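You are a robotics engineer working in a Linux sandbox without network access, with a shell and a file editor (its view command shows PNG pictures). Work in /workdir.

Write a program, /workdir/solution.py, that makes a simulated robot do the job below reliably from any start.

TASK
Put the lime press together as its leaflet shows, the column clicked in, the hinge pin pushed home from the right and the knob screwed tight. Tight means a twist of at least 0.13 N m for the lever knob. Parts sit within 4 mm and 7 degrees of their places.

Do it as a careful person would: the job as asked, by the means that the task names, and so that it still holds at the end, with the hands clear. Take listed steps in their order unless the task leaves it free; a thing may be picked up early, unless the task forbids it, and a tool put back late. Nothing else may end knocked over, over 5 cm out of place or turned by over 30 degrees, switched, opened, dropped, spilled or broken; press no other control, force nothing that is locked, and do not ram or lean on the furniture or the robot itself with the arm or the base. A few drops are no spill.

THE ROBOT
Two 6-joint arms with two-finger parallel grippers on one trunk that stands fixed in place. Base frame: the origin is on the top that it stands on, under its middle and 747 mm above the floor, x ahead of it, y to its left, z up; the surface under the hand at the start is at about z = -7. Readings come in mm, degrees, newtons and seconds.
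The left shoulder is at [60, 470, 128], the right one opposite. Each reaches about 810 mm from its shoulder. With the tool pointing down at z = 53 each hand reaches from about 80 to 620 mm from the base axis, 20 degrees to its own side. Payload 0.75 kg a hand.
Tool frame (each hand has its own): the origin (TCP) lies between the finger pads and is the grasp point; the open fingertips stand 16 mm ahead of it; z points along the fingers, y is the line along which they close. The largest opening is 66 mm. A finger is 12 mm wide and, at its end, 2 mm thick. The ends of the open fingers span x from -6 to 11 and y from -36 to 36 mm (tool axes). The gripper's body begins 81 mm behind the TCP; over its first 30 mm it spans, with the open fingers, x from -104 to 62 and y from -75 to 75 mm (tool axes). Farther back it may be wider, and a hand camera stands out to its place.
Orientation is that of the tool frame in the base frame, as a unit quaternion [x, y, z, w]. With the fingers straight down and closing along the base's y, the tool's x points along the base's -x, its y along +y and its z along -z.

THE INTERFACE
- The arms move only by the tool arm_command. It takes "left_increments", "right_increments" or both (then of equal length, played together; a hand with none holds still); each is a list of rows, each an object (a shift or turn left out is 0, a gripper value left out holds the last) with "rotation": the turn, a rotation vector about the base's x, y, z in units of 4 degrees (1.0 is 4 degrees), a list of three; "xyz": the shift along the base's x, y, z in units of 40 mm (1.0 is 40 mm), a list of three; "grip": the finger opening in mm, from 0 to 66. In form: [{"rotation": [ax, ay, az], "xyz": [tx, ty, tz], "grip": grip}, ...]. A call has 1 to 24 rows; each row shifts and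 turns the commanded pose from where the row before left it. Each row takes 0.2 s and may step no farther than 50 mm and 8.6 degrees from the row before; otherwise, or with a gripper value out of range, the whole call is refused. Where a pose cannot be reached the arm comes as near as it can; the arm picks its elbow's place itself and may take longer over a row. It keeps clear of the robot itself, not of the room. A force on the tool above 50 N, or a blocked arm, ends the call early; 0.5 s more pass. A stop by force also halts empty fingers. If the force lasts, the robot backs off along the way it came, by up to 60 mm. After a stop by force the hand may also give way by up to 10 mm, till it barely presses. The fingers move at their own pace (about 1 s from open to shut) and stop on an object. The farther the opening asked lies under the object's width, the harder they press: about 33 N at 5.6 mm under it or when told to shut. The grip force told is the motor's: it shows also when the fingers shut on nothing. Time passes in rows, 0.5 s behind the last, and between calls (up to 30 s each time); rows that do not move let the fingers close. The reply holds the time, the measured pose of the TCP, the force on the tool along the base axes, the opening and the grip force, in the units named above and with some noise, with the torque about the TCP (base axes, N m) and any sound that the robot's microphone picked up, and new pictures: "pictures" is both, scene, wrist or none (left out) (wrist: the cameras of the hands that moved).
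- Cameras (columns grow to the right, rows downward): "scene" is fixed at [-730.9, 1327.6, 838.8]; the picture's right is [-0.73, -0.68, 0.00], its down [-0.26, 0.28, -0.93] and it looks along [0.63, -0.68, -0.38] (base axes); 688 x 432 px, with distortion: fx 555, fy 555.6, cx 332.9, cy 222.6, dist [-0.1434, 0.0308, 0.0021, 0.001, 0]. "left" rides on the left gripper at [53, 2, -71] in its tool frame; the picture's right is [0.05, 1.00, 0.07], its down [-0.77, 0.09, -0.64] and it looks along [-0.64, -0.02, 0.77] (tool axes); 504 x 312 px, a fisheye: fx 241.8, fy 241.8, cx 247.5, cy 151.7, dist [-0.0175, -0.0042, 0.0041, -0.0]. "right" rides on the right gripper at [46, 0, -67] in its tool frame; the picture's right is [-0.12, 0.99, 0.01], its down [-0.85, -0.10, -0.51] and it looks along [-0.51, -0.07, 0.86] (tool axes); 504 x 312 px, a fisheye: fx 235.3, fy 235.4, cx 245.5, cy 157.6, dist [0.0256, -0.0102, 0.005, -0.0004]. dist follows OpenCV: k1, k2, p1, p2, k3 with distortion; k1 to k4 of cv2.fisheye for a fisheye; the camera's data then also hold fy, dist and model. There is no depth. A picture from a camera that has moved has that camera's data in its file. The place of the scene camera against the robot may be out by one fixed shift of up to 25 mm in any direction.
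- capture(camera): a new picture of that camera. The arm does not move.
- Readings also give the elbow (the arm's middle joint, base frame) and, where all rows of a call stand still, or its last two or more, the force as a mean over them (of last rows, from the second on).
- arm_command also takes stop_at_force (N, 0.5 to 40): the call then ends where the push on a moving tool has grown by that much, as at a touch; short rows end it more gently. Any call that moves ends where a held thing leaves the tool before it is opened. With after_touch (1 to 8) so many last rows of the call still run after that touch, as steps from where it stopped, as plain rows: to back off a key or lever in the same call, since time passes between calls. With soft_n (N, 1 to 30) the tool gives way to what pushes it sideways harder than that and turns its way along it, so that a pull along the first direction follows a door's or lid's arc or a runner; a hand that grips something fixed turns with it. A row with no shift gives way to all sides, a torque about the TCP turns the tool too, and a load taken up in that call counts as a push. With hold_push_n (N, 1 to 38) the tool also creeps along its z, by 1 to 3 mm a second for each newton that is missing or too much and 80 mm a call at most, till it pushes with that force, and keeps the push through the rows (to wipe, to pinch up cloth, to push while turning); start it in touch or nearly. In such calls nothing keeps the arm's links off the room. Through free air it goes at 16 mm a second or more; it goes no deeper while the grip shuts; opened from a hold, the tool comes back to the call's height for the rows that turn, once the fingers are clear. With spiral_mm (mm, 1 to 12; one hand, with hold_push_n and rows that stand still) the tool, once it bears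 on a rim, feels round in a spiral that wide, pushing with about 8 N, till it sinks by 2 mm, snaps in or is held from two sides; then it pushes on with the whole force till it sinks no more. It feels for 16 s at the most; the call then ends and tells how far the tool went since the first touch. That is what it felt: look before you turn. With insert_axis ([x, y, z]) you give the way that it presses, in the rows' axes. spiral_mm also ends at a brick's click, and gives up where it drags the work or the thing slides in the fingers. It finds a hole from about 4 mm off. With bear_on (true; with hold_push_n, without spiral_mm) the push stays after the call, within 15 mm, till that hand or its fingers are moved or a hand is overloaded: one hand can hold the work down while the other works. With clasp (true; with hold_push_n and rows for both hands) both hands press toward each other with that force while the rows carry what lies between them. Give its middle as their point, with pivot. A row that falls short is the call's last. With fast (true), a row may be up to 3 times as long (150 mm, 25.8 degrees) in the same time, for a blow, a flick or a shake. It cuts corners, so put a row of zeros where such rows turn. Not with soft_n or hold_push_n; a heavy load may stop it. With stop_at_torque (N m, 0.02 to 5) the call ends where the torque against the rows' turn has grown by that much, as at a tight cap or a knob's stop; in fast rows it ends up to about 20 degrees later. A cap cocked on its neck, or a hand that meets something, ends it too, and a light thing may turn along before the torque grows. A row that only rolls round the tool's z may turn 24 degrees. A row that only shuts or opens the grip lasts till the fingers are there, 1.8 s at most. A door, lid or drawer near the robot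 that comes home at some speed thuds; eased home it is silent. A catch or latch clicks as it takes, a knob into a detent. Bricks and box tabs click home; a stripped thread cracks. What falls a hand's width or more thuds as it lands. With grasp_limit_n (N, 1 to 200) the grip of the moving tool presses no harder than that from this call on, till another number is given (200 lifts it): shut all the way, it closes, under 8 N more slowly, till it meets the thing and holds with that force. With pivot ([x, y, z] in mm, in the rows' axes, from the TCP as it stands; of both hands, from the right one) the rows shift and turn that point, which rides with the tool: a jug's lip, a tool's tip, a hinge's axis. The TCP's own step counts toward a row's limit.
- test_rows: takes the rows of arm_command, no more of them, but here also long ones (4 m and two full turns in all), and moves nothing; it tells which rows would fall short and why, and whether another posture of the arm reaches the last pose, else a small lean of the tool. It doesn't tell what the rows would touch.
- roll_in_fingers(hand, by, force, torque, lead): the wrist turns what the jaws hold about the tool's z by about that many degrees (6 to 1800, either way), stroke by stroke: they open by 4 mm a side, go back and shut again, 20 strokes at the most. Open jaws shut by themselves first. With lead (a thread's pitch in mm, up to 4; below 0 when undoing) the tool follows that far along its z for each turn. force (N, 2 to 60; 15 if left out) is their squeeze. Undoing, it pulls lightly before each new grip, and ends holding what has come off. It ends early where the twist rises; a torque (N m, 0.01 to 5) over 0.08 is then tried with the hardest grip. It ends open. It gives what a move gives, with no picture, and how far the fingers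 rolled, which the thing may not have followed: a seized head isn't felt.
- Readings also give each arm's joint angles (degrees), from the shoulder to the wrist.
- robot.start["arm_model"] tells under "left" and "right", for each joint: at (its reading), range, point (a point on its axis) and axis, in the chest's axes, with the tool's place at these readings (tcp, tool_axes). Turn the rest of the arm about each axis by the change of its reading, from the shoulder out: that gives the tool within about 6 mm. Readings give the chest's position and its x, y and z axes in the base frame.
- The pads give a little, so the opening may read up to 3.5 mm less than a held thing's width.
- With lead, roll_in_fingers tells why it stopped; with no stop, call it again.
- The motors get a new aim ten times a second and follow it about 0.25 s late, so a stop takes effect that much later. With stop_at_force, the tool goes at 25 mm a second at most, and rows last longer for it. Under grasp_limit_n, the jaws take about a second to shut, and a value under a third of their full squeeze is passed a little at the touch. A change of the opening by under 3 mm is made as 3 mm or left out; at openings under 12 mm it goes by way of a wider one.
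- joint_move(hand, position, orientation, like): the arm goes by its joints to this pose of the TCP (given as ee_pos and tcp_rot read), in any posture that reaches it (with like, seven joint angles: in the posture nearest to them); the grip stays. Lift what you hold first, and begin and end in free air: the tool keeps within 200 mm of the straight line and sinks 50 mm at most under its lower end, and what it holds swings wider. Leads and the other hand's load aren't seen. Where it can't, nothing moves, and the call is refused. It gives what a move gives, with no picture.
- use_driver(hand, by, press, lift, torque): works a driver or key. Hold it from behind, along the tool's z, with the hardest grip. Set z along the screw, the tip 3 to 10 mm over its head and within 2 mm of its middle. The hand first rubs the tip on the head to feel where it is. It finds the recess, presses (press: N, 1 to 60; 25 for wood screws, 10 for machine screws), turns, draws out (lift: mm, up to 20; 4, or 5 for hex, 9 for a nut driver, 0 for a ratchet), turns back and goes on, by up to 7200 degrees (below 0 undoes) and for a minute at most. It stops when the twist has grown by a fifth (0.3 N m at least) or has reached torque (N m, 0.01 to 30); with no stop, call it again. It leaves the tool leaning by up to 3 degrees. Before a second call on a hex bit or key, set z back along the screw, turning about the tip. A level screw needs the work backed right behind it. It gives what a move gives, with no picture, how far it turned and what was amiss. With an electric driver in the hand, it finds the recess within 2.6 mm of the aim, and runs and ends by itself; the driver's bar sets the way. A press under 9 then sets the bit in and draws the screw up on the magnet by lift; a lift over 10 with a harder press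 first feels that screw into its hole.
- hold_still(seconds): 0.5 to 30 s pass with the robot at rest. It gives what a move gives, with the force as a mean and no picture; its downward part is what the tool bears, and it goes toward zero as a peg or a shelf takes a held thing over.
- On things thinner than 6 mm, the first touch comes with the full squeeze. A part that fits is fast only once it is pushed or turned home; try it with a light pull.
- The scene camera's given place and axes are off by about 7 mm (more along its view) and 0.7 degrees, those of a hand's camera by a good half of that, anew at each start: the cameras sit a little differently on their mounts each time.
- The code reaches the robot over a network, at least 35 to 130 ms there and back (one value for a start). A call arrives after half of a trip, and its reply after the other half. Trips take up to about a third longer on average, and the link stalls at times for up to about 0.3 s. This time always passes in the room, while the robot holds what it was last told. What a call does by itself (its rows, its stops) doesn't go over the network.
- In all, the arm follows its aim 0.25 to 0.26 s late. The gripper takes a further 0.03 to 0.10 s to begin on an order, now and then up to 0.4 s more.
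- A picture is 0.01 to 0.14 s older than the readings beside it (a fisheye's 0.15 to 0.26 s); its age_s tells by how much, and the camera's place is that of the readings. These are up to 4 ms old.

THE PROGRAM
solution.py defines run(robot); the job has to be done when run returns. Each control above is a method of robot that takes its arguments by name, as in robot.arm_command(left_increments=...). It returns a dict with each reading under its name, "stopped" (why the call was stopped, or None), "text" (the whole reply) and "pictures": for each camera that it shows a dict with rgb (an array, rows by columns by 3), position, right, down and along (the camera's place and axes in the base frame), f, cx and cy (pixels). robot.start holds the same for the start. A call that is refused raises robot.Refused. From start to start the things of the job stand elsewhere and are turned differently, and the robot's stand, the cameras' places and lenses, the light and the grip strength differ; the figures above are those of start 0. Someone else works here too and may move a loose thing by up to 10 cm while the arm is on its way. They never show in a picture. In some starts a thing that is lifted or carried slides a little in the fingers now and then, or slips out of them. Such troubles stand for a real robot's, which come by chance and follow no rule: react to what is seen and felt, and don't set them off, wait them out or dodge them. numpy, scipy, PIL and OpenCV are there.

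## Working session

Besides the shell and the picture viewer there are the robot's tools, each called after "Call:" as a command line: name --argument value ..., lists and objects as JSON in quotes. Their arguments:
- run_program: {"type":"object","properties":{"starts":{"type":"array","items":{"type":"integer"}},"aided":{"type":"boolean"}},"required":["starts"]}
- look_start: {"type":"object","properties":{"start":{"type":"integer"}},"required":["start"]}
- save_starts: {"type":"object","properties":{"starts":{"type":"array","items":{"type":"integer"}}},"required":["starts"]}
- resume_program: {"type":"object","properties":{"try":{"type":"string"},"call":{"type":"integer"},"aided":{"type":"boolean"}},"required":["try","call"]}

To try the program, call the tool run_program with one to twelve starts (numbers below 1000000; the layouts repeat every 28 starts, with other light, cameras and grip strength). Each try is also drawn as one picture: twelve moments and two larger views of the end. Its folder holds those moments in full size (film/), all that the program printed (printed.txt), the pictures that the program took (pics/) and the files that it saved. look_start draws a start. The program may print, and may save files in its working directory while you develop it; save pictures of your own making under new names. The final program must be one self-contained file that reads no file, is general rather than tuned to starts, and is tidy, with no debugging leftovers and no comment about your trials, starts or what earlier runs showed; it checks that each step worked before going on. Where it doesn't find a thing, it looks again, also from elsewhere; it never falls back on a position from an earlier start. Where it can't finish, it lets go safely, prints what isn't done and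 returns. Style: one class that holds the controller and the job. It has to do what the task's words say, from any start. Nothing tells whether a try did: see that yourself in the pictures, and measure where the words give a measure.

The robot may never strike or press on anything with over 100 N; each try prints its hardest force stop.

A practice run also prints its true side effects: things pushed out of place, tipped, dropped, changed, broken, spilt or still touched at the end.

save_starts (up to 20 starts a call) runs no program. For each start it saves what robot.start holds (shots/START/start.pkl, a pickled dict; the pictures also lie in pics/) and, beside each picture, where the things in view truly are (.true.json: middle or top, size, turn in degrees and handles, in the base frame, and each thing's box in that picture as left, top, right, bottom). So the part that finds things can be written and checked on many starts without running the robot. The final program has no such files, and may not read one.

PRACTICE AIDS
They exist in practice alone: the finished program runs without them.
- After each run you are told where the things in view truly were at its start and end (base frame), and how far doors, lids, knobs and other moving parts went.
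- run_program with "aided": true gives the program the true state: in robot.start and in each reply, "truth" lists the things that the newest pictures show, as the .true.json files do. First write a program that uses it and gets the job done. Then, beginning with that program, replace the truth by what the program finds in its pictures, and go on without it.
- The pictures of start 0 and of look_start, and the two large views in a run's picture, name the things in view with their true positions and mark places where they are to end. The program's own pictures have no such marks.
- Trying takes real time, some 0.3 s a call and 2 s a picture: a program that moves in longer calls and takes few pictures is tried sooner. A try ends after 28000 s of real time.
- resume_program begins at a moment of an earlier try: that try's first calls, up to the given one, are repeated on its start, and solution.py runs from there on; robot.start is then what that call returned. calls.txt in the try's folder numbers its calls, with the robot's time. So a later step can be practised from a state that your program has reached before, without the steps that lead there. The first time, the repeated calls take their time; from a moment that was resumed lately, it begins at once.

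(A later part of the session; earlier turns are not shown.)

```bash
cd /workdir && cat src/m_control.py src/g_paths.py
```

```text
# ---------------------------------------------------------------- the controller and the job

OPEN = 66.0
SURE = 0.35
LIFT = 40.0
# The cost of putting a part down once more; it is high for those that tip easily.
DETOUR = {**dict.fromkeys(SEATS, 4.0), "column": 30.0, "funnel": 12.0, "lever": 10.0, "pin": 6.0}
IN_HAND = (1.5, 0.25, 1.5, 0.2, 3, 0.2)
ON_TABLE, IN_PLAY = (3, 3, 1, 0.1, 0.1, 1.5), (1.5, 1.5, 1, 0.4, 0.4, 0.5)
PECKS = ((0, 0), (0, 0), (0.6, 0.6), (-0.6, -0.6), (-0.9, 0.9), (0.9, -0.9), (0, 1.5), (0, -1.5), (1.5, 0), (-1.5, 0))
JOINT_PLAY = np.array([0.12, 0.75, 0.3, 0.15, 0.25, 0.15])
JOINT_SAG = np.array([0, 0.5, 0, 0, 0.4, 0])
PARKED = {"left": np.array([-15.0, -35, 100, 0, 90, 0]), "right": np.array([10.0, -35, 100, 0, 90, 0])}
SURVEY = {
    "left": [(-10, 15, 55, 0, 115, 65), (-70, 15, 75, 45, 75, 105), (-70, -5, 95, 40, 65, 110),
             (-80, -15, 95, 25, 110, 25), (-70, 0, 85, -15, 90, -95), (-25, 5, 75, -30, 100, -75),
             (-15, -25, 110, -50, 85, -115)],
    "right": [(60, 5, 70, 5, 115, 25), (35, 15, 75, 50, 55, 100), (5, -25, 110, 35, 105, 75),
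              (70, -45, 115, 15, 100, 90), (45, -35, 115, -10, 115, 20), (0, -20, 95, -10, 110, -105),
              (40, -15, 105, -20, 60, -120), (70, 5, 70, -25, 85, -120)]}


class PressBuilder:
    """Drives the robot through the job.  A step that can't go on raises RuntimeError."""

    def __init__(self, robot):
        self.robot, self.reply, self.sounds = robot, robot.start, ""
        self.aim = {hand: read_joints(self.reply, hand) for hand in HANDS}
        self.slack = {hand: np.zeros(6) for hand in HANDS}
        self.lead = {hand: np.zeros(6) for hand in HANDS}
        self.mount = {hand: inverse(read_tool(self.reply, hand)) @ camera_pose(self.reply["pictures"][hand])
                      for hand in HANDS}
        self.errors = np.zeros(24)
        self.table, self.scale = 190.0, 1.0
        self.things, self.clutter, self.done = {}, np.zeros((0, 3)), ["base"]

    # ------------------------------------------------------------ readings

    def joints(self, hand):
        return read_joints(self.reply, hand) + self.errors[ERROR_SLOT[hand]][:6]

    def tool(self, hand):
        return forward(hand, self.joints(hand))

    def opening(self, hand):
        return self.reply[hand + "_opening"]

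    def load(self, hand):
        return next((body for body in self.things.values() if body.hand == hand), None)

    def obstacles(self, hand=None, without=()):
        """Points on everything in the way; with a hand, its load is left out and the other arm is included."""
        clouds = [apply(body.pose, body.shape.cloud) for name, body in self.things.items()
                  if name not in without and (hand is None or body.hand != hand)]
        if hand:
            clouds.append(arm_cloud(OTHER[hand], self.joints(OTHER[hand])))
        return np.ascontiguousarray(np.concatenate([fixture_cloud(), self.clutter, *clouds]).T)

    # ------------------------------------------------------------ moving

    def take_reply(self, reply):
        self.reply = reply
        self.sounds += str(reply.get("heard") or "")
        for body in self.things.values():
            if body.hand:
                body.pose = self.tool(body.hand) @ body.grip

    def command(self, hand, aims, grip=None, **options):
        """Aims the arm at these postures, one in each row.  Returns why it stopped early, or None."""
        for first in range(0, len(aims), 24):
            chunk = [self.aim[hand], *aims[first:first + 24]]
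            tools = [forward(hand, q) for q in chunk]
            steps = [step_between(a, b) for a, b in zip(tools, tools[1:])]
            rows = [{"xyz": (step[:3] / 40).tolist(), "rotation": (step[3:] / 4).tolist()} for step in steps]
            if grip is not None and not first:
                rows[0]["grip"] = float(np.clip(grip, 0, OPEN))
            self.take_reply(self.robot.arm_command(**{hand + "_increments": rows}, **options))
            self.aim[hand] = chunk[-1]
            for asked in np.diff(chunk, axis=0):
                self.slack[hand] = np.clip(self.slack[hand] + asked, -JOINT_PLAY, JOINT_PLAY)
            if self.reply["stopped"]:
                self.aim[hand] = read_joints(self.reply, hand)
                return self.reply["stopped"]
        return None

    def travel(self, hand, goal, grip=None):
        """Takes the arm to a posture on a path that keeps clear of everything."""
        if goal is None:
            raise RuntimeError(f"the {hand} arm can't reach its place")
        if joint_distance(self.joints(hand), goal) < 15 and grip is None:
            return
        cloud, load = self.obstacles(hand), self.load(hand)
        opening = max(self.opening(hand), grip or 0)

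        def room(q):
            own = arm_room(hand, q, opening, cloud, self.table)
            return min(own, part_room(load.shape, forward(hand, q) @ load.grip, cloud, self.table)) if load else own

        start = self.joints(hand)
        route = find_route(hand, start, goal, room, 26) or find_route(hand, start, goal, room, 14)
        if not route:
            raise RuntimeError(f"the {hand} arm has no free path")
        aims = [q - self.errors[ERROR_SLOT[hand]][:6] - JOINT_SAG for q in route]
        aims[0] = self.aim[hand] = np.clip(self.aim[hand], aims[0] - JOINT_PLAY - 0.6, aims[0] + JOINT_PLAY + 0.6)
        stopped = self.command(hand, paced(hand, aims, 36 if load else 47) + aims[-1:], grip)
        if stopped:
            raise RuntimeError(f"the {hand} arm was stopped: {stopped}")
        self.note_lead(hand)

    def nudge(self, hand, tool, pace=10.0, **options):
        """Shifts the aim by as much as the tool lies off this pose, taking up the play of the joints."""
        posture = joints_for(hand, tool)
        if posture is None:
            raise RuntimeError(f"the {hand} arm can't reach its place")
        change = posture - self.joints(hand)
        take_up = (np.sign(change) * JOINT_PLAY - self.slack[hand]) * np.minimum(np.abs(change) / 0.15, 0.8)
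        start = self.aim[hand] + take_up
        return self.command(hand, paced(hand, [start, start + change], pace), **options)

    def glide(self, hand, goal):
        """Moves the tool straight to near the goal."""
        here = self.tool(hand)
        step = step_between(here, goal)
        for share in np.linspace(0, 1, int(2 + norm(step[:3]) / 50))[1:]:
            if self.nudge(hand, stepped(here, share * step), 14):
                raise RuntimeError(f"the {hand} arm was stopped: {self.reply['stopped']}")

    def advance(self, hand, goal, way, point=None, step=3.0, patience=6.0, force=15.0, steer=1.0):
        """Feeds the tool along the way to the goal, and steers the point that it carries onto its line.

        Gives up when the aim has run ahead by the patience, in mm, at the force, or when something snaps home.
        Returns how far short of the goal it ended.
        """
        offset = np.eye(4) if point is None else shift(*apply(inverse(self.tool(hand)), point))
        lag, self.sounds = 0.0, ""
        while True:
            here = self.tool(hand) @ offset
            miss = step_between(here, goal @ offset)
            left = miss[:3] @ way
            if left < 1 or lag > patience or (lag and -way @ self.reply[hand + "_force"] > force) or self.snapped():
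                return left
            ahead, aside = min(step, 0.7 * left + 0.4), miss[:3] - left * way
            wish = np.r_[ahead * way + steer * aside * np.clip(norm(aside), 0.5, 0.9), steer * 0.6 * miss[3:]]
            if self.nudge(hand, stepped(here, wish) @ inverse(offset)):
                return left
            went = ((self.tool(hand) @ offset)[:3, 3] - here[:3, 3]) @ way
            lag = max(lag + ahead - 1.6 * max(went, 0), 0.0)

    def snapped(self):
        return "snap" in self.sounds or "click" in self.sounds

    def relax(self, hand):
        """Takes the aim back to where the arm is, so that it no longer presses on anything."""
        self.command(hand, paced(hand, [self.aim[hand], read_joints(self.reply, hand) + self.lead[hand]], 12))
        self.slack[hand] = np.zeros(6)

    def note_lead(self, hand):
        """Notes how far the aim leads the arm while that touches nothing."""
        self.lead[hand] = self.aim[hand] - self.slack[hand] - read_joints(self.reply, hand)

    def set_grip(self, hand, opening, **options):
        self.command(hand, [self.aim[hand]] * 3, opening, **options)



# ---------------------------------------------------------------- room to move

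FAR = 40.0
FINGER_BONUS = 8.0


@functools.cache
def fixture_cloud():
    """The robot's mast and the feet of its arms."""
    mast = [lathe([(0, 0), (55, 0), (55, 50), (40, 100), (0, 100)], 16),
            moved(shift(z=100) @ turn("y", -15), block(-20, 20, -25, 25, 0, 400))]
    foot = [block(-200, 105, -105, 105, 0, 12), lathe([(0, 12), (72, 12), (72, 70), (0, 70)], 16)]
    feet = [moved(shift(*SHOULDER[hand][:2]), solid) for hand in HANDS for solid in foot]
    return cloud_of(shape_of(mast + feet).faces, 14)


@functools.cache
def arm_clouds():
    return [cloud_of(capped(list(corners.reshape(2, 4, 3))).faces, 14) for corners in arm_cells(50).corners]


@functools.cache
def hand_shape(opening):
    return shape_of([capped(list(corners.reshape(2, 4, 3)), trust=0) for corners in arm_cells(opening).corners[:10]])


def arm_cloud(hand, q):
    links = link_poses(hand, q)
    return np.concatenate([apply(links[k], cloud) for k, cloud in zip(arm_cells(50).links, arm_clouds())])


def gaps(cells, frames, cloud, floor):
    """How far each cell, placed in its frame, stays from the cloud and the floor."""
    axes, origins = frames[:, :3, :3].transpose(0, 2, 1), frames[:, None, :3, 3]
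    corners, normals = cells.corners @ axes + origins, cells.planes[..., :3] @ axes
    offsets = cells.planes[..., 3] - dot(normals, origins)
    low, high = corners.min(axis=1) - FAR, corners.max(axis=1) + FAR
    result = np.minimum(low[:, 2] + FAR - floor, FAR)
    result[10:] = FAR
    for group in np.split(np.arange(len(corners)), [k for k in (6, 10) if k < len(corners)]):
        inside = (cloud > low[group].min(axis=0)[:, None]) & (cloud < high[group].max(axis=0)[:, None])
        distance = normals[group] @ cloud[:, inside.all(axis=0)] + offsets[group, :, None]
        result[group] = np.minimum(result[group], distance.max(axis=1).min(axis=1, initial=FAR))
    return result


def arm_room(hand, q, opening, cloud, floor):
    """The arm's least distance from anything.  The fingers may come closer than the rest."""
    cells = arm_cells(round(opening))
    room = gaps(cells, np.array(link_poses(hand, q))[cells.links], cloud, floor)
    return min(room[:6].min() + FINGER_BONUS, room[6:].min())


def part_room(shape, pose, cloud, floor=-np.inf):
    return gaps(shape.cells, pose[None], cloud, floor).min()


def joint_distance(a, b):
    """Roughly how far the hand travels between two postures."""
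    return norm((a - b) * (8, 7, 6, 3.5, 3.5, 2))


def raised(hand, q, height):
    """The posture with the tool higher, and drawn toward the shoulder as far as that takes."""
    tool = forward(hand, q)
    inward = -turn("z", q[0])[:2, 0]
    options = (joints_for(hand, shift(*inward * back, height) @ tool, 8) for back in range(0, 240, 20))
    return next((option for option in options if option is not None and option[4] > 12), q)


def find_route(hand, start, goal, room, margin):
    """Postures that lead from start to goal with the margin kept, or as much of it as the two ends allow."""
    ends = [(end, room(end) - 2) for end in (start, goal)]

    def free(a, b):
        stations = np.linspace(a, b, int(3 + joint_distance(a, b) / 20))
        return all(room(q) >= min(margin, *(least + margin * joint_distance(q, end) / 150 for end, least in ends))
                   for q in (*stations[2::4], *stations[::4], *stations[1::2]))

    nodes = [start, goal] + [raised(hand, end, height) for end in (start, goal) for height in (40, 100, 170, 250)]
    nodes += [np.r_[end[0], shoulder, 85, end[3:]] for end in (start, goal) for shoulder in (-15, -45)]
    dice, tested = np.random.default_rng(0), {}
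    for _ in range(4):
        cost = joint_distance(np.array(nodes)[:, None], np.array(nodes)) + 30
        while True:
            for (i, j), passable in tested.items():
                cost[i, j] = cost[j, i] = cost[i, j] * passable
            behind, path = dijkstra(cost, indices=1, return_predecessors=True)[1], [0]
            if behind[0] < 0:
                break
            while path[-1] != 1:
                i, j = path[-1], behind[path[-1]]
                if (i, j) not in tested:
                    tested[i, j] = free(nodes[i], nodes[j])
                if not tested[i, j]:
                    break
                path.append(j)
            else:
                return [nodes[k] for k in path]
        extra = [node + dice.normal(0, (10, 10, 10, 15, 15, 40)) for node in nodes[:14]]
        nodes += [q for q in extra if q[4] > 12 and joints_for(hand, forward(hand, q), 8) is not None
                  and room(q) > margin]
    return None


def paced(hand, postures, pace):
    """The path through the postures, cut into rows of at most that many mm; it starts and ends gently."""
    path = []
    for a, b in zip(postures, postures[1:]):
        tools = [forward(hand, q) for q in np.linspace(a, b, 9)]
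        steps = np.array([step_between(one, two) for one, two in zip(tools, tools[1:])])
        count = int(1 + 8.3 * max(norm(steps[:, :3]).max() / pace, norm(steps[:, 3:]).max() / min(8.4, pace / 3)))
        path += list(np.linspace(a, b, count + 1)[1:])
    if len(path) > 2 and pace > 15:
        path = [0.6 * postures[0] + 0.4 * path[0], *path[:-1],
                *(path[-1] + rest * (path[-2] - path[-1]) for rest in (0.4, 0.1, 0))]
    return path


def slides(base, clouds):
    """Every pose to which the base can be slid: poses, the pose before each, and the clouds met on the way.

    The first cloud stays where it is; the others may be cleared away, and count as one bit each.
    """
    half = (base.shape.high - base.shape.low)[:2] / 2 + 11
    middle = flat(apply(base.pose, base.shape.core))
    places = middle + lattice(*(12 * np.round((corner - middle) / 12) for corner in (90 - 400j, 600 + 150j)), 12)
    turns = flat(base.pose[:2, 0]) * np.exp(1j * np.radians(np.arange(0, 360, 10)))
    met = np.zeros((len(turns), *places.shape), int)
    for (k, spin), (bit, cloud) in itertools.product(enumerate(turns), enumerate(clouds)):
        points, spots = (at_height(items / spin, 0)[..., :2] / half for items in (flat(cloud), places))
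        met[k] += (KDTree(points).query(spots, p=np.inf, distance_upper_bound=1)[0] < 1) << bit
    nodes, start = np.arange(met.size).reshape(met.shape), np.abs(places - middle).argmin()
    toll = 1 + 10 * np.bitwise_count(met.ravel()).astype(float) + 1000 * (met.ravel() & 1)
    graph = sparse.csr_array((met.size, met.size))
    for step in itertools.product((-1, 0, 1), repeat=3):
        a, b = (grid[:, 1:-1, 1:-1].ravel() for grid in (nodes, np.roll(nodes, step, (0, 1, 2))))
        graph += sparse.csr_array((norm(step) * toll[b], (a, b)), graph.shape)
    far, before = dijkstra(graph, indices=start, return_predecessors=True)
    met, steps = met.ravel(), np.where(np.isfinite(far), 0, 999)
    met[start] = 0
    for node in np.argsort(far)[1:np.isfinite(far).sum()]:
        met[node], steps[node] = met[node] | met[before[node]], steps[before[node]] + 1
    turns = np.repeat(turns, places.size)
    origins = np.tile(places.ravel(), len(nodes)) - turns * flat(base.shape.core)
    return Record(origins=origins, turns=turns, before=before, met=met, steps=steps)
```

```bash
cd /workdir && cat src/n_seeing.py src/o_planning.py
```

```text
    # ------------------------------------------------------------ finding things

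    def look(self, hand):
        """A view from the hand's camera, taken with the arm at rest."""
        self.take_reply(self.robot.hold_still(seconds=0.5))
        picture = self.robot.capture(camera=hand)["pictures"][hand]
        return prepare(Record(hand=hand, joints=read_joints(self.reply, hand), opening=self.opening(hand),
                              mount=self.mount[hand], lens=lens_of(picture), rgb=picture["rgb"]), self.errors)

    def survey(self, swing=0.0):
        """Views of the whole table; with a swing of the arms they are taken from other places."""
        views = []
        for hand in HANDS:
            self.travel(hand, PARKED[hand], OPEN)
        for hand in HANDS:
            for posture in [*(np.array(SURVEY[hand]) + swing * np.eye(6)[0]), PARKED[hand]]:
                if arm_room(hand, posture, OPEN, self.obstacles(hand), self.table) > 20:
                    self.travel(hand, posture)
                    views.append(self.look(hand))
        return views

    def shape(self, name):
        return part_shape(name, 1.0 if name == "leaflet" else self.scale)

    def free_places(self, name, area, step):
        """Places in the area that no other thing takes up, with the levels that a part would lie on there."""
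        places = lattice(*area, step).ravel()
        spots = [at_height(places, self.table)]
        for other, height in (("rack", RACK_TOP), ("base", PLATE_TOP)):
            if other in self.things and other != name:
                spots.append(at_height(places[under(self.things[other], places, 4)], self.table + self.scale * height))
        spots, taken = np.concatenate(spots), KDTree(np.r_[self.clutter, fixture_cloud()])
        spots = spots[taken.query(spots + 12 * UP, distance_upper_bound=16)[0] > 15]
        for other, body in self.things.items():
            for corners in body.shape.cells.corners if other != name else ():
                local = apply(inverse(body.pose), spots + 6 * UP)
                spots = spots[((local < corners.min(axis=0)) | (local > corners.max(axis=0))).any(axis=1)]
        return flat(spots), spots[:, 2]

    def rated(self, name, views, found):
        """Bodies fitted to the poses that a search found, the likeliest first."""
        others, bodies = [body for other, body in self.things.items() if other != name], []
        lean = 7 if name in ("pin", "lever", "funnel") else 1
        for score, pose in found:
            body = body_of(self.shape(name), pose, np.array([5, 5, 1.5 + lean / 2, lean, lean, 6]))
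            fit(views, [body], others, (6, 3, 1.5) if name == "leaflet" else (2, 1))
            body.merit = body.support + min(score, 0.7)
            bodies.append(body)
        return sorted(bodies, key=lambda body: -body.merit)

    def sightings(self, name, views, area=WORK_AREA, tipped=False):
        """Where in the area a part may stand upright, or lie in any other way."""
        shape, rests, found = self.shape(name), resting_poses(name, self.scale), []
        for rest in rests[1:] if tipped else rests[:1]:
            step = 8 if name == "base" else 5 if tipped and name not in TONES else 4
            places, levels = self.free_places(name, area, step)
            if name in TONES:
                core = at_height(places, levels + apply(rest, shape.core)[2])
                likely = tone_share(views, core, TONES[name]) > (0.55 if TONES[name] == GREEN else 0.4)
                places, levels = places[likely], levels[likely]
            if name == "column" and not tipped:
                levels[:] = self.table + self.scale * RACK_TOP
            if name == "funnel" and not tipped and "rack" in self.things:
                seat = apply(self.things["rack"].pose, self.scale * FUNNEL_IN_RACK)
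                places, levels = np.r_[places, flat(seat)], np.r_[levels, seat[2]]
            upright = abs(rest[2, 2]) > 0.98
            yaws = ([0] if upright and name in ROUND else [0, 45, 90, 135] if upright and name == "column"
                    else np.arange(0, 360, 4 if shape.radius > 60 else 10 if name == "pin" else 20))
            if len(places):
                found += search(views, shape, rest, TONES.get(name, BRIGHT), places, levels, yaws, step)
        return self.rated(name, views, sorted(found, key=lambda item: -item[0])[:6])

    def calibrate_on(self, views):
        """Finds the arms' errors, the table's height and the size of the press, and with them its green parts."""
        fingers = [finger_sight([view for view in views if view.hand == hand]) for hand in HANDS]
        errors = calibrate(np.zeros(24), [], [], fingers, blurs=(12, 8, 4, 2, 1))[0]
        links = link_views([prepare(view, errors) for view in views])
        self.errors = calibrate(errors, views, links, fingers, blurs=(20, 8, 3, 1.2, 0.7))[0]
        self.table, self.scale, self.things = -4.0, 1.0, {}
        for names, blurs in ((("base",), (5, 2.5, 1.2)), (("holder", "head"), (2, 1, 0.7))):
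            for name in names:
                self.things.update({name: body for body in self.sightings(name, views)[:1]})
            self.errors, rise, growth = calibrate(self.errors, views, links, fingers, [*self.things.values()], blurs)
            self.table, self.scale = self.table + rise, self.scale * growth
            for name, body in self.things.items():
                body.shape = self.shape(name)

    def find_surroundings(self, views):
        """Finds the leaflet, the rack round the column, and all coloured things that are no part of the job."""
        places = lattice(380 - 520j, 660 - 140j, 14).ravel()
        found = search(views, self.shape("leaflet"), np.eye(4), BRIGHT, places, np.full(len(places), self.table),
                       np.arange(-21, 22, 3), 14)
        self.things.update({"leaflet": body for body in self.rated("leaflet", views, found)[:1]})
        for column in self.sightings("column", views)[:1]:
            places = flat(column.pose[:3, 3]) + lattice(-4 - 4j, 5 + 5j, 4).ravel()
            found = search(views, self.shape("rack"), shift(*-self.scale * COLUMN_IN_RACK[:2]), BRIGHT, places,
                           np.full(len(places), self.table), np.arange(0, 360, 1.5), 4)
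            for rack in self.rated("rack", views, found)[:1]:
                self.things["rack"] = rack
                poses = [(0.5, shift(*column.pose[:3, 3]) @ turn("z", heading(rack.pose[:2, k]))) for k in (0, 1)]
                self.things["column"] = self.rated("column", views, poses)[0]
        self.things.update({"lever": body for body in self.sightings("lever", views)[:1]})
        places = lattice(WORK_AREA[0], WORK_AREA[1] + 200j, 6)
        vivid = tone_share(views, at_height(places.ravel(), self.table + 30), VIVID).reshape(places.shape) > 0.6
        vivid = ndimage.binary_fill_holes(vivid)
        for body in self.things.values():
            vivid &= ~under(body, places, 15)
        places = places[ndimage.binary_dilation(ndimage.binary_opening(vivid), iterations=1)]
        self.clutter = np.concatenate([at_height(places, self.table + z) for z in (15, 35, 57)])

    def find_small_parts(self, views, names):
        """Gives these parts the places that suit them best together; one that stands nowhere may lie tipped."""

        def worth(choice):
            cores = [apply(body.pose, body.shape.core) for body in choice if body]
            apart = all(norm(a - b) > 20 for a, b in itertools.combinations(cores, 2))
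            return apart * sum(body.merit for body in choice if body)

        for name in names:
            self.things.pop(name, None)
        for tipped in (False, True):
            missing = [name for name in names if name not in self.things]
            options = [[body for body in self.sightings(name, views, tipped=tipped) if body.support > SURE] + [None]
                       for name in missing]
            best = max(itertools.product(*options), key=worth)
            self.things.update({name: body for name, body in zip(missing, best) if body})

    # ------------------------------------------------------------ planning

    def in_press(self, name):
        return in_press(name, self.scale)

    def seat(self, name):
        """Where a part belongs, going by the part that guides it."""
        guide = GUIDES[name][0]
        return self.things[guide].pose @ inverse(self.in_press(guide)) @ self.in_press(name)

    def reach(self, hand, name, pose, grip, cloud, seated=False, limit=np.inf):
        """The cost of taking or leaving a part at a pose with a grip, and the part's turn that suits this best."""
        way = -pose[:3, 0] if seated and name == "pin" else UP
        short = SHORT.get(name, 0) * seated
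        lift = self.scale * GUIDES[name][1] + 22 - short if seated else LIFT + 15 * (name == "column")
        poses = [pose @ spin for spin in symmetries(name, self.scale)]
        cost, index = easiest(hand, [shift(*short * way) @ pose @ grip.tool for pose in poses], lift * way,
                              min(grip.width + 6, OPEN) if seated else grip.opening, cloud, self.table, limit)
        return cost, None if index is None else poses[index]

    def ways(self, name, pose, cloud, seated=False):
        """The hands and grips that can take a part from a pose or leave it there, the easiest first."""
        ways = []
        for hand, grip in itertools.product(HANDS, grips_for(name, self.scale)):
            if not seated or grip.cost < SHIFT_ONLY:
                cost, turned = self.reach(hand, name, pose, grip, cloud, seated)
                if turned is not None:
                    ways.append(Record(hand=hand, grip=grip, start=turned, cost=cost + grip.cost))
        return sorted(ways, key=lambda way: way.cost)

    def best_move(self, name, ways, goal, cloud, seated=False, limit=np.inf):
        """The best of the ways to take a part that also bring it to the goal, or None."""
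        best = None
        for way in ways:
            if way.cost < limit and (not seated or way.grip.cost < SHIFT_ONLY):
                cost, turned = self.reach(way.hand, name, goal, way.grip, cloud, seated, limit - way.cost)
                if turned is not None:
                    limit = way.cost + cost
                    best = Record(**{**vars(way), "cost": limit, "spin": inverse(goal) @ turned, "goal": turned})
        return best

    def press_before(self, name, base):
        """Points on the press, as far as it is built before this part, and on what stays round it."""
        earlier = ["base", *SEATS][:list(SEATS).index(name) + 1]
        clouds = [apply(base @ self.in_press(other), self.shape(other).cloud).T for other in earlier]
        return np.concatenate([self.obstacles(without=["base", *SEATS]), *clouds], axis=1)

    def site_for_press(self):
        """A path for the base to where both arms can work on the press, and the parts that lie in its way."""
        loose = [name for name in SEATS if name != "column"]
        fixed = self.obstacles(without=["base", *loose]).T
        routes = slides(self.things["base"], [fixed[fixed[:, 2] < self.table + 100],
                                              *(apply(self.things[name].pose, self.shape(name).cloud) for name in loose)])
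        ways = {name: self.ways(name, self.things[name].pose, self.obstacles(without=["base", *list(SEATS)[:k + 1]]))
                for k, name in enumerate(SEATS)}
        effort = routes.steps / 6 + 2 * (routes.steps > 0) + 999 * (routes.met & 1)
        effort += sum(DETOUR[name] * (routes.met >> bit & 1) for bit, name in enumerate(loose, 1))
        stretch = sum((np.maximum(np.abs(routes.origins + ahead * routes.turns - flat(SHOULDER[hand])) - easy, 0) / 40) ** 2
                      for hand, ahead, easy in (("left", BOWL_X, 560), ("left", 0, 540), ("right", 0, 490),
                                                ("right", STUD_X, 430)))
        sites = []
        for node in np.argsort(effort + stretch)[:4000]:
            if len(sites) < 36 and effort[node] < 99 and all(
                    np.hypot(abs(routes.origins[node] - routes.origins[site.node]) / 55,
                             abs(routes.turns[node] - routes.turns[site.node]) / 0.33) > 1 for site in sites):
                site = Record(node=node, path=[], cost=effort[node],
                              blocking=[name for bit, name in enumerate(loose, 1) if routes.met[node] >> bit & 1])
                while node >= 0:
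                    site.path.insert(0, shift(*at_height(routes.origins[node], self.table))
                                     @ turn("z", np.angle(routes.turns[node], deg=True)))
                    node = routes.before[node]
                for name in SEATS:
                    if all(site.cost < other.cost for other in sites):
                        site.cost += self.fitting_cost(name, site.path[-1], None if name in site.blocking else ways[name])
                sites.append(site)
        return min(sites, key=lambda site: site.cost)

    def fitting_cost(self, name, base, ways):
        """How hard it is to fit a part to a press at this pose: in one of these ways, or else by a detour."""
        seat, cloud = base @ self.in_press(name), self.press_before(name, base)
        any_way = [Record(hand=hand, grip=grip, cost=grip.cost) for grip in grips_for(name, self.scale) for hand in HANDS]
        best = self.best_move(name, any_way, seat, cloud, True)
        if not best or ways is None:
            return best.cost if best else 100
        direct = self.best_move(name, ways, seat, cloud, True, best.cost + DETOUR[name])
        return direct.cost if direct else best.cost + DETOUR[name]

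    def move_aside(self, name, base, path=()):
        """The best move that stands a part off the path, where it can be taken for a press at this pose."""
        cloud = np.concatenate([self.obstacles(without=[name]),
                                *(apply(pose, self.shape("base").cloud[::3]).T for pose in path[::-3])], axis=1)
        taking = self.ways(name, self.things[name].pose, self.obstacles(without=[name]))
        seating = self.ways(name, base @ self.in_press(name), self.press_before(name, base), True)
        taking, seating = ([way for hand in HANDS for way in [way for way in ways if way.hand == hand][:6]]
                           for ways in (taking, seating))
        here, best, limit = flat(self.things[name].pose[:3, 3]), None, np.inf
        for place in sorted(lattice(120 - 480j, 560 + 330j, 30).ravel(), key=lambda place: abs(place - here)):
            for yaw in range(0, 360, 360 if name in ROUND else 30) if taking and seating else ():
                toll = abs(place - here) / 200
                if toll + min(way.cost for way in taking) + min(way.cost for way in seating) > limit - 0.5:
                    break
                goal = shift(*at_height(place, self.table)) @ turn("z", yaw) @ resting_poses(name, self.scale)[0]
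                room = part_room(self.shape(name), goal, cloud)
                toll += (FAR - room) / 12
                onward = room > 18 and self.best_move(name, seating, goal, cloud, limit=limit - toll)
                move = onward and self.best_move(name, taking, goal, cloud, limit=limit - toll - onward.cost)
                if move:
                    best, limit = move, toll + onward.cost + move.cost
                    best.onward = onward.cost
        return best
```

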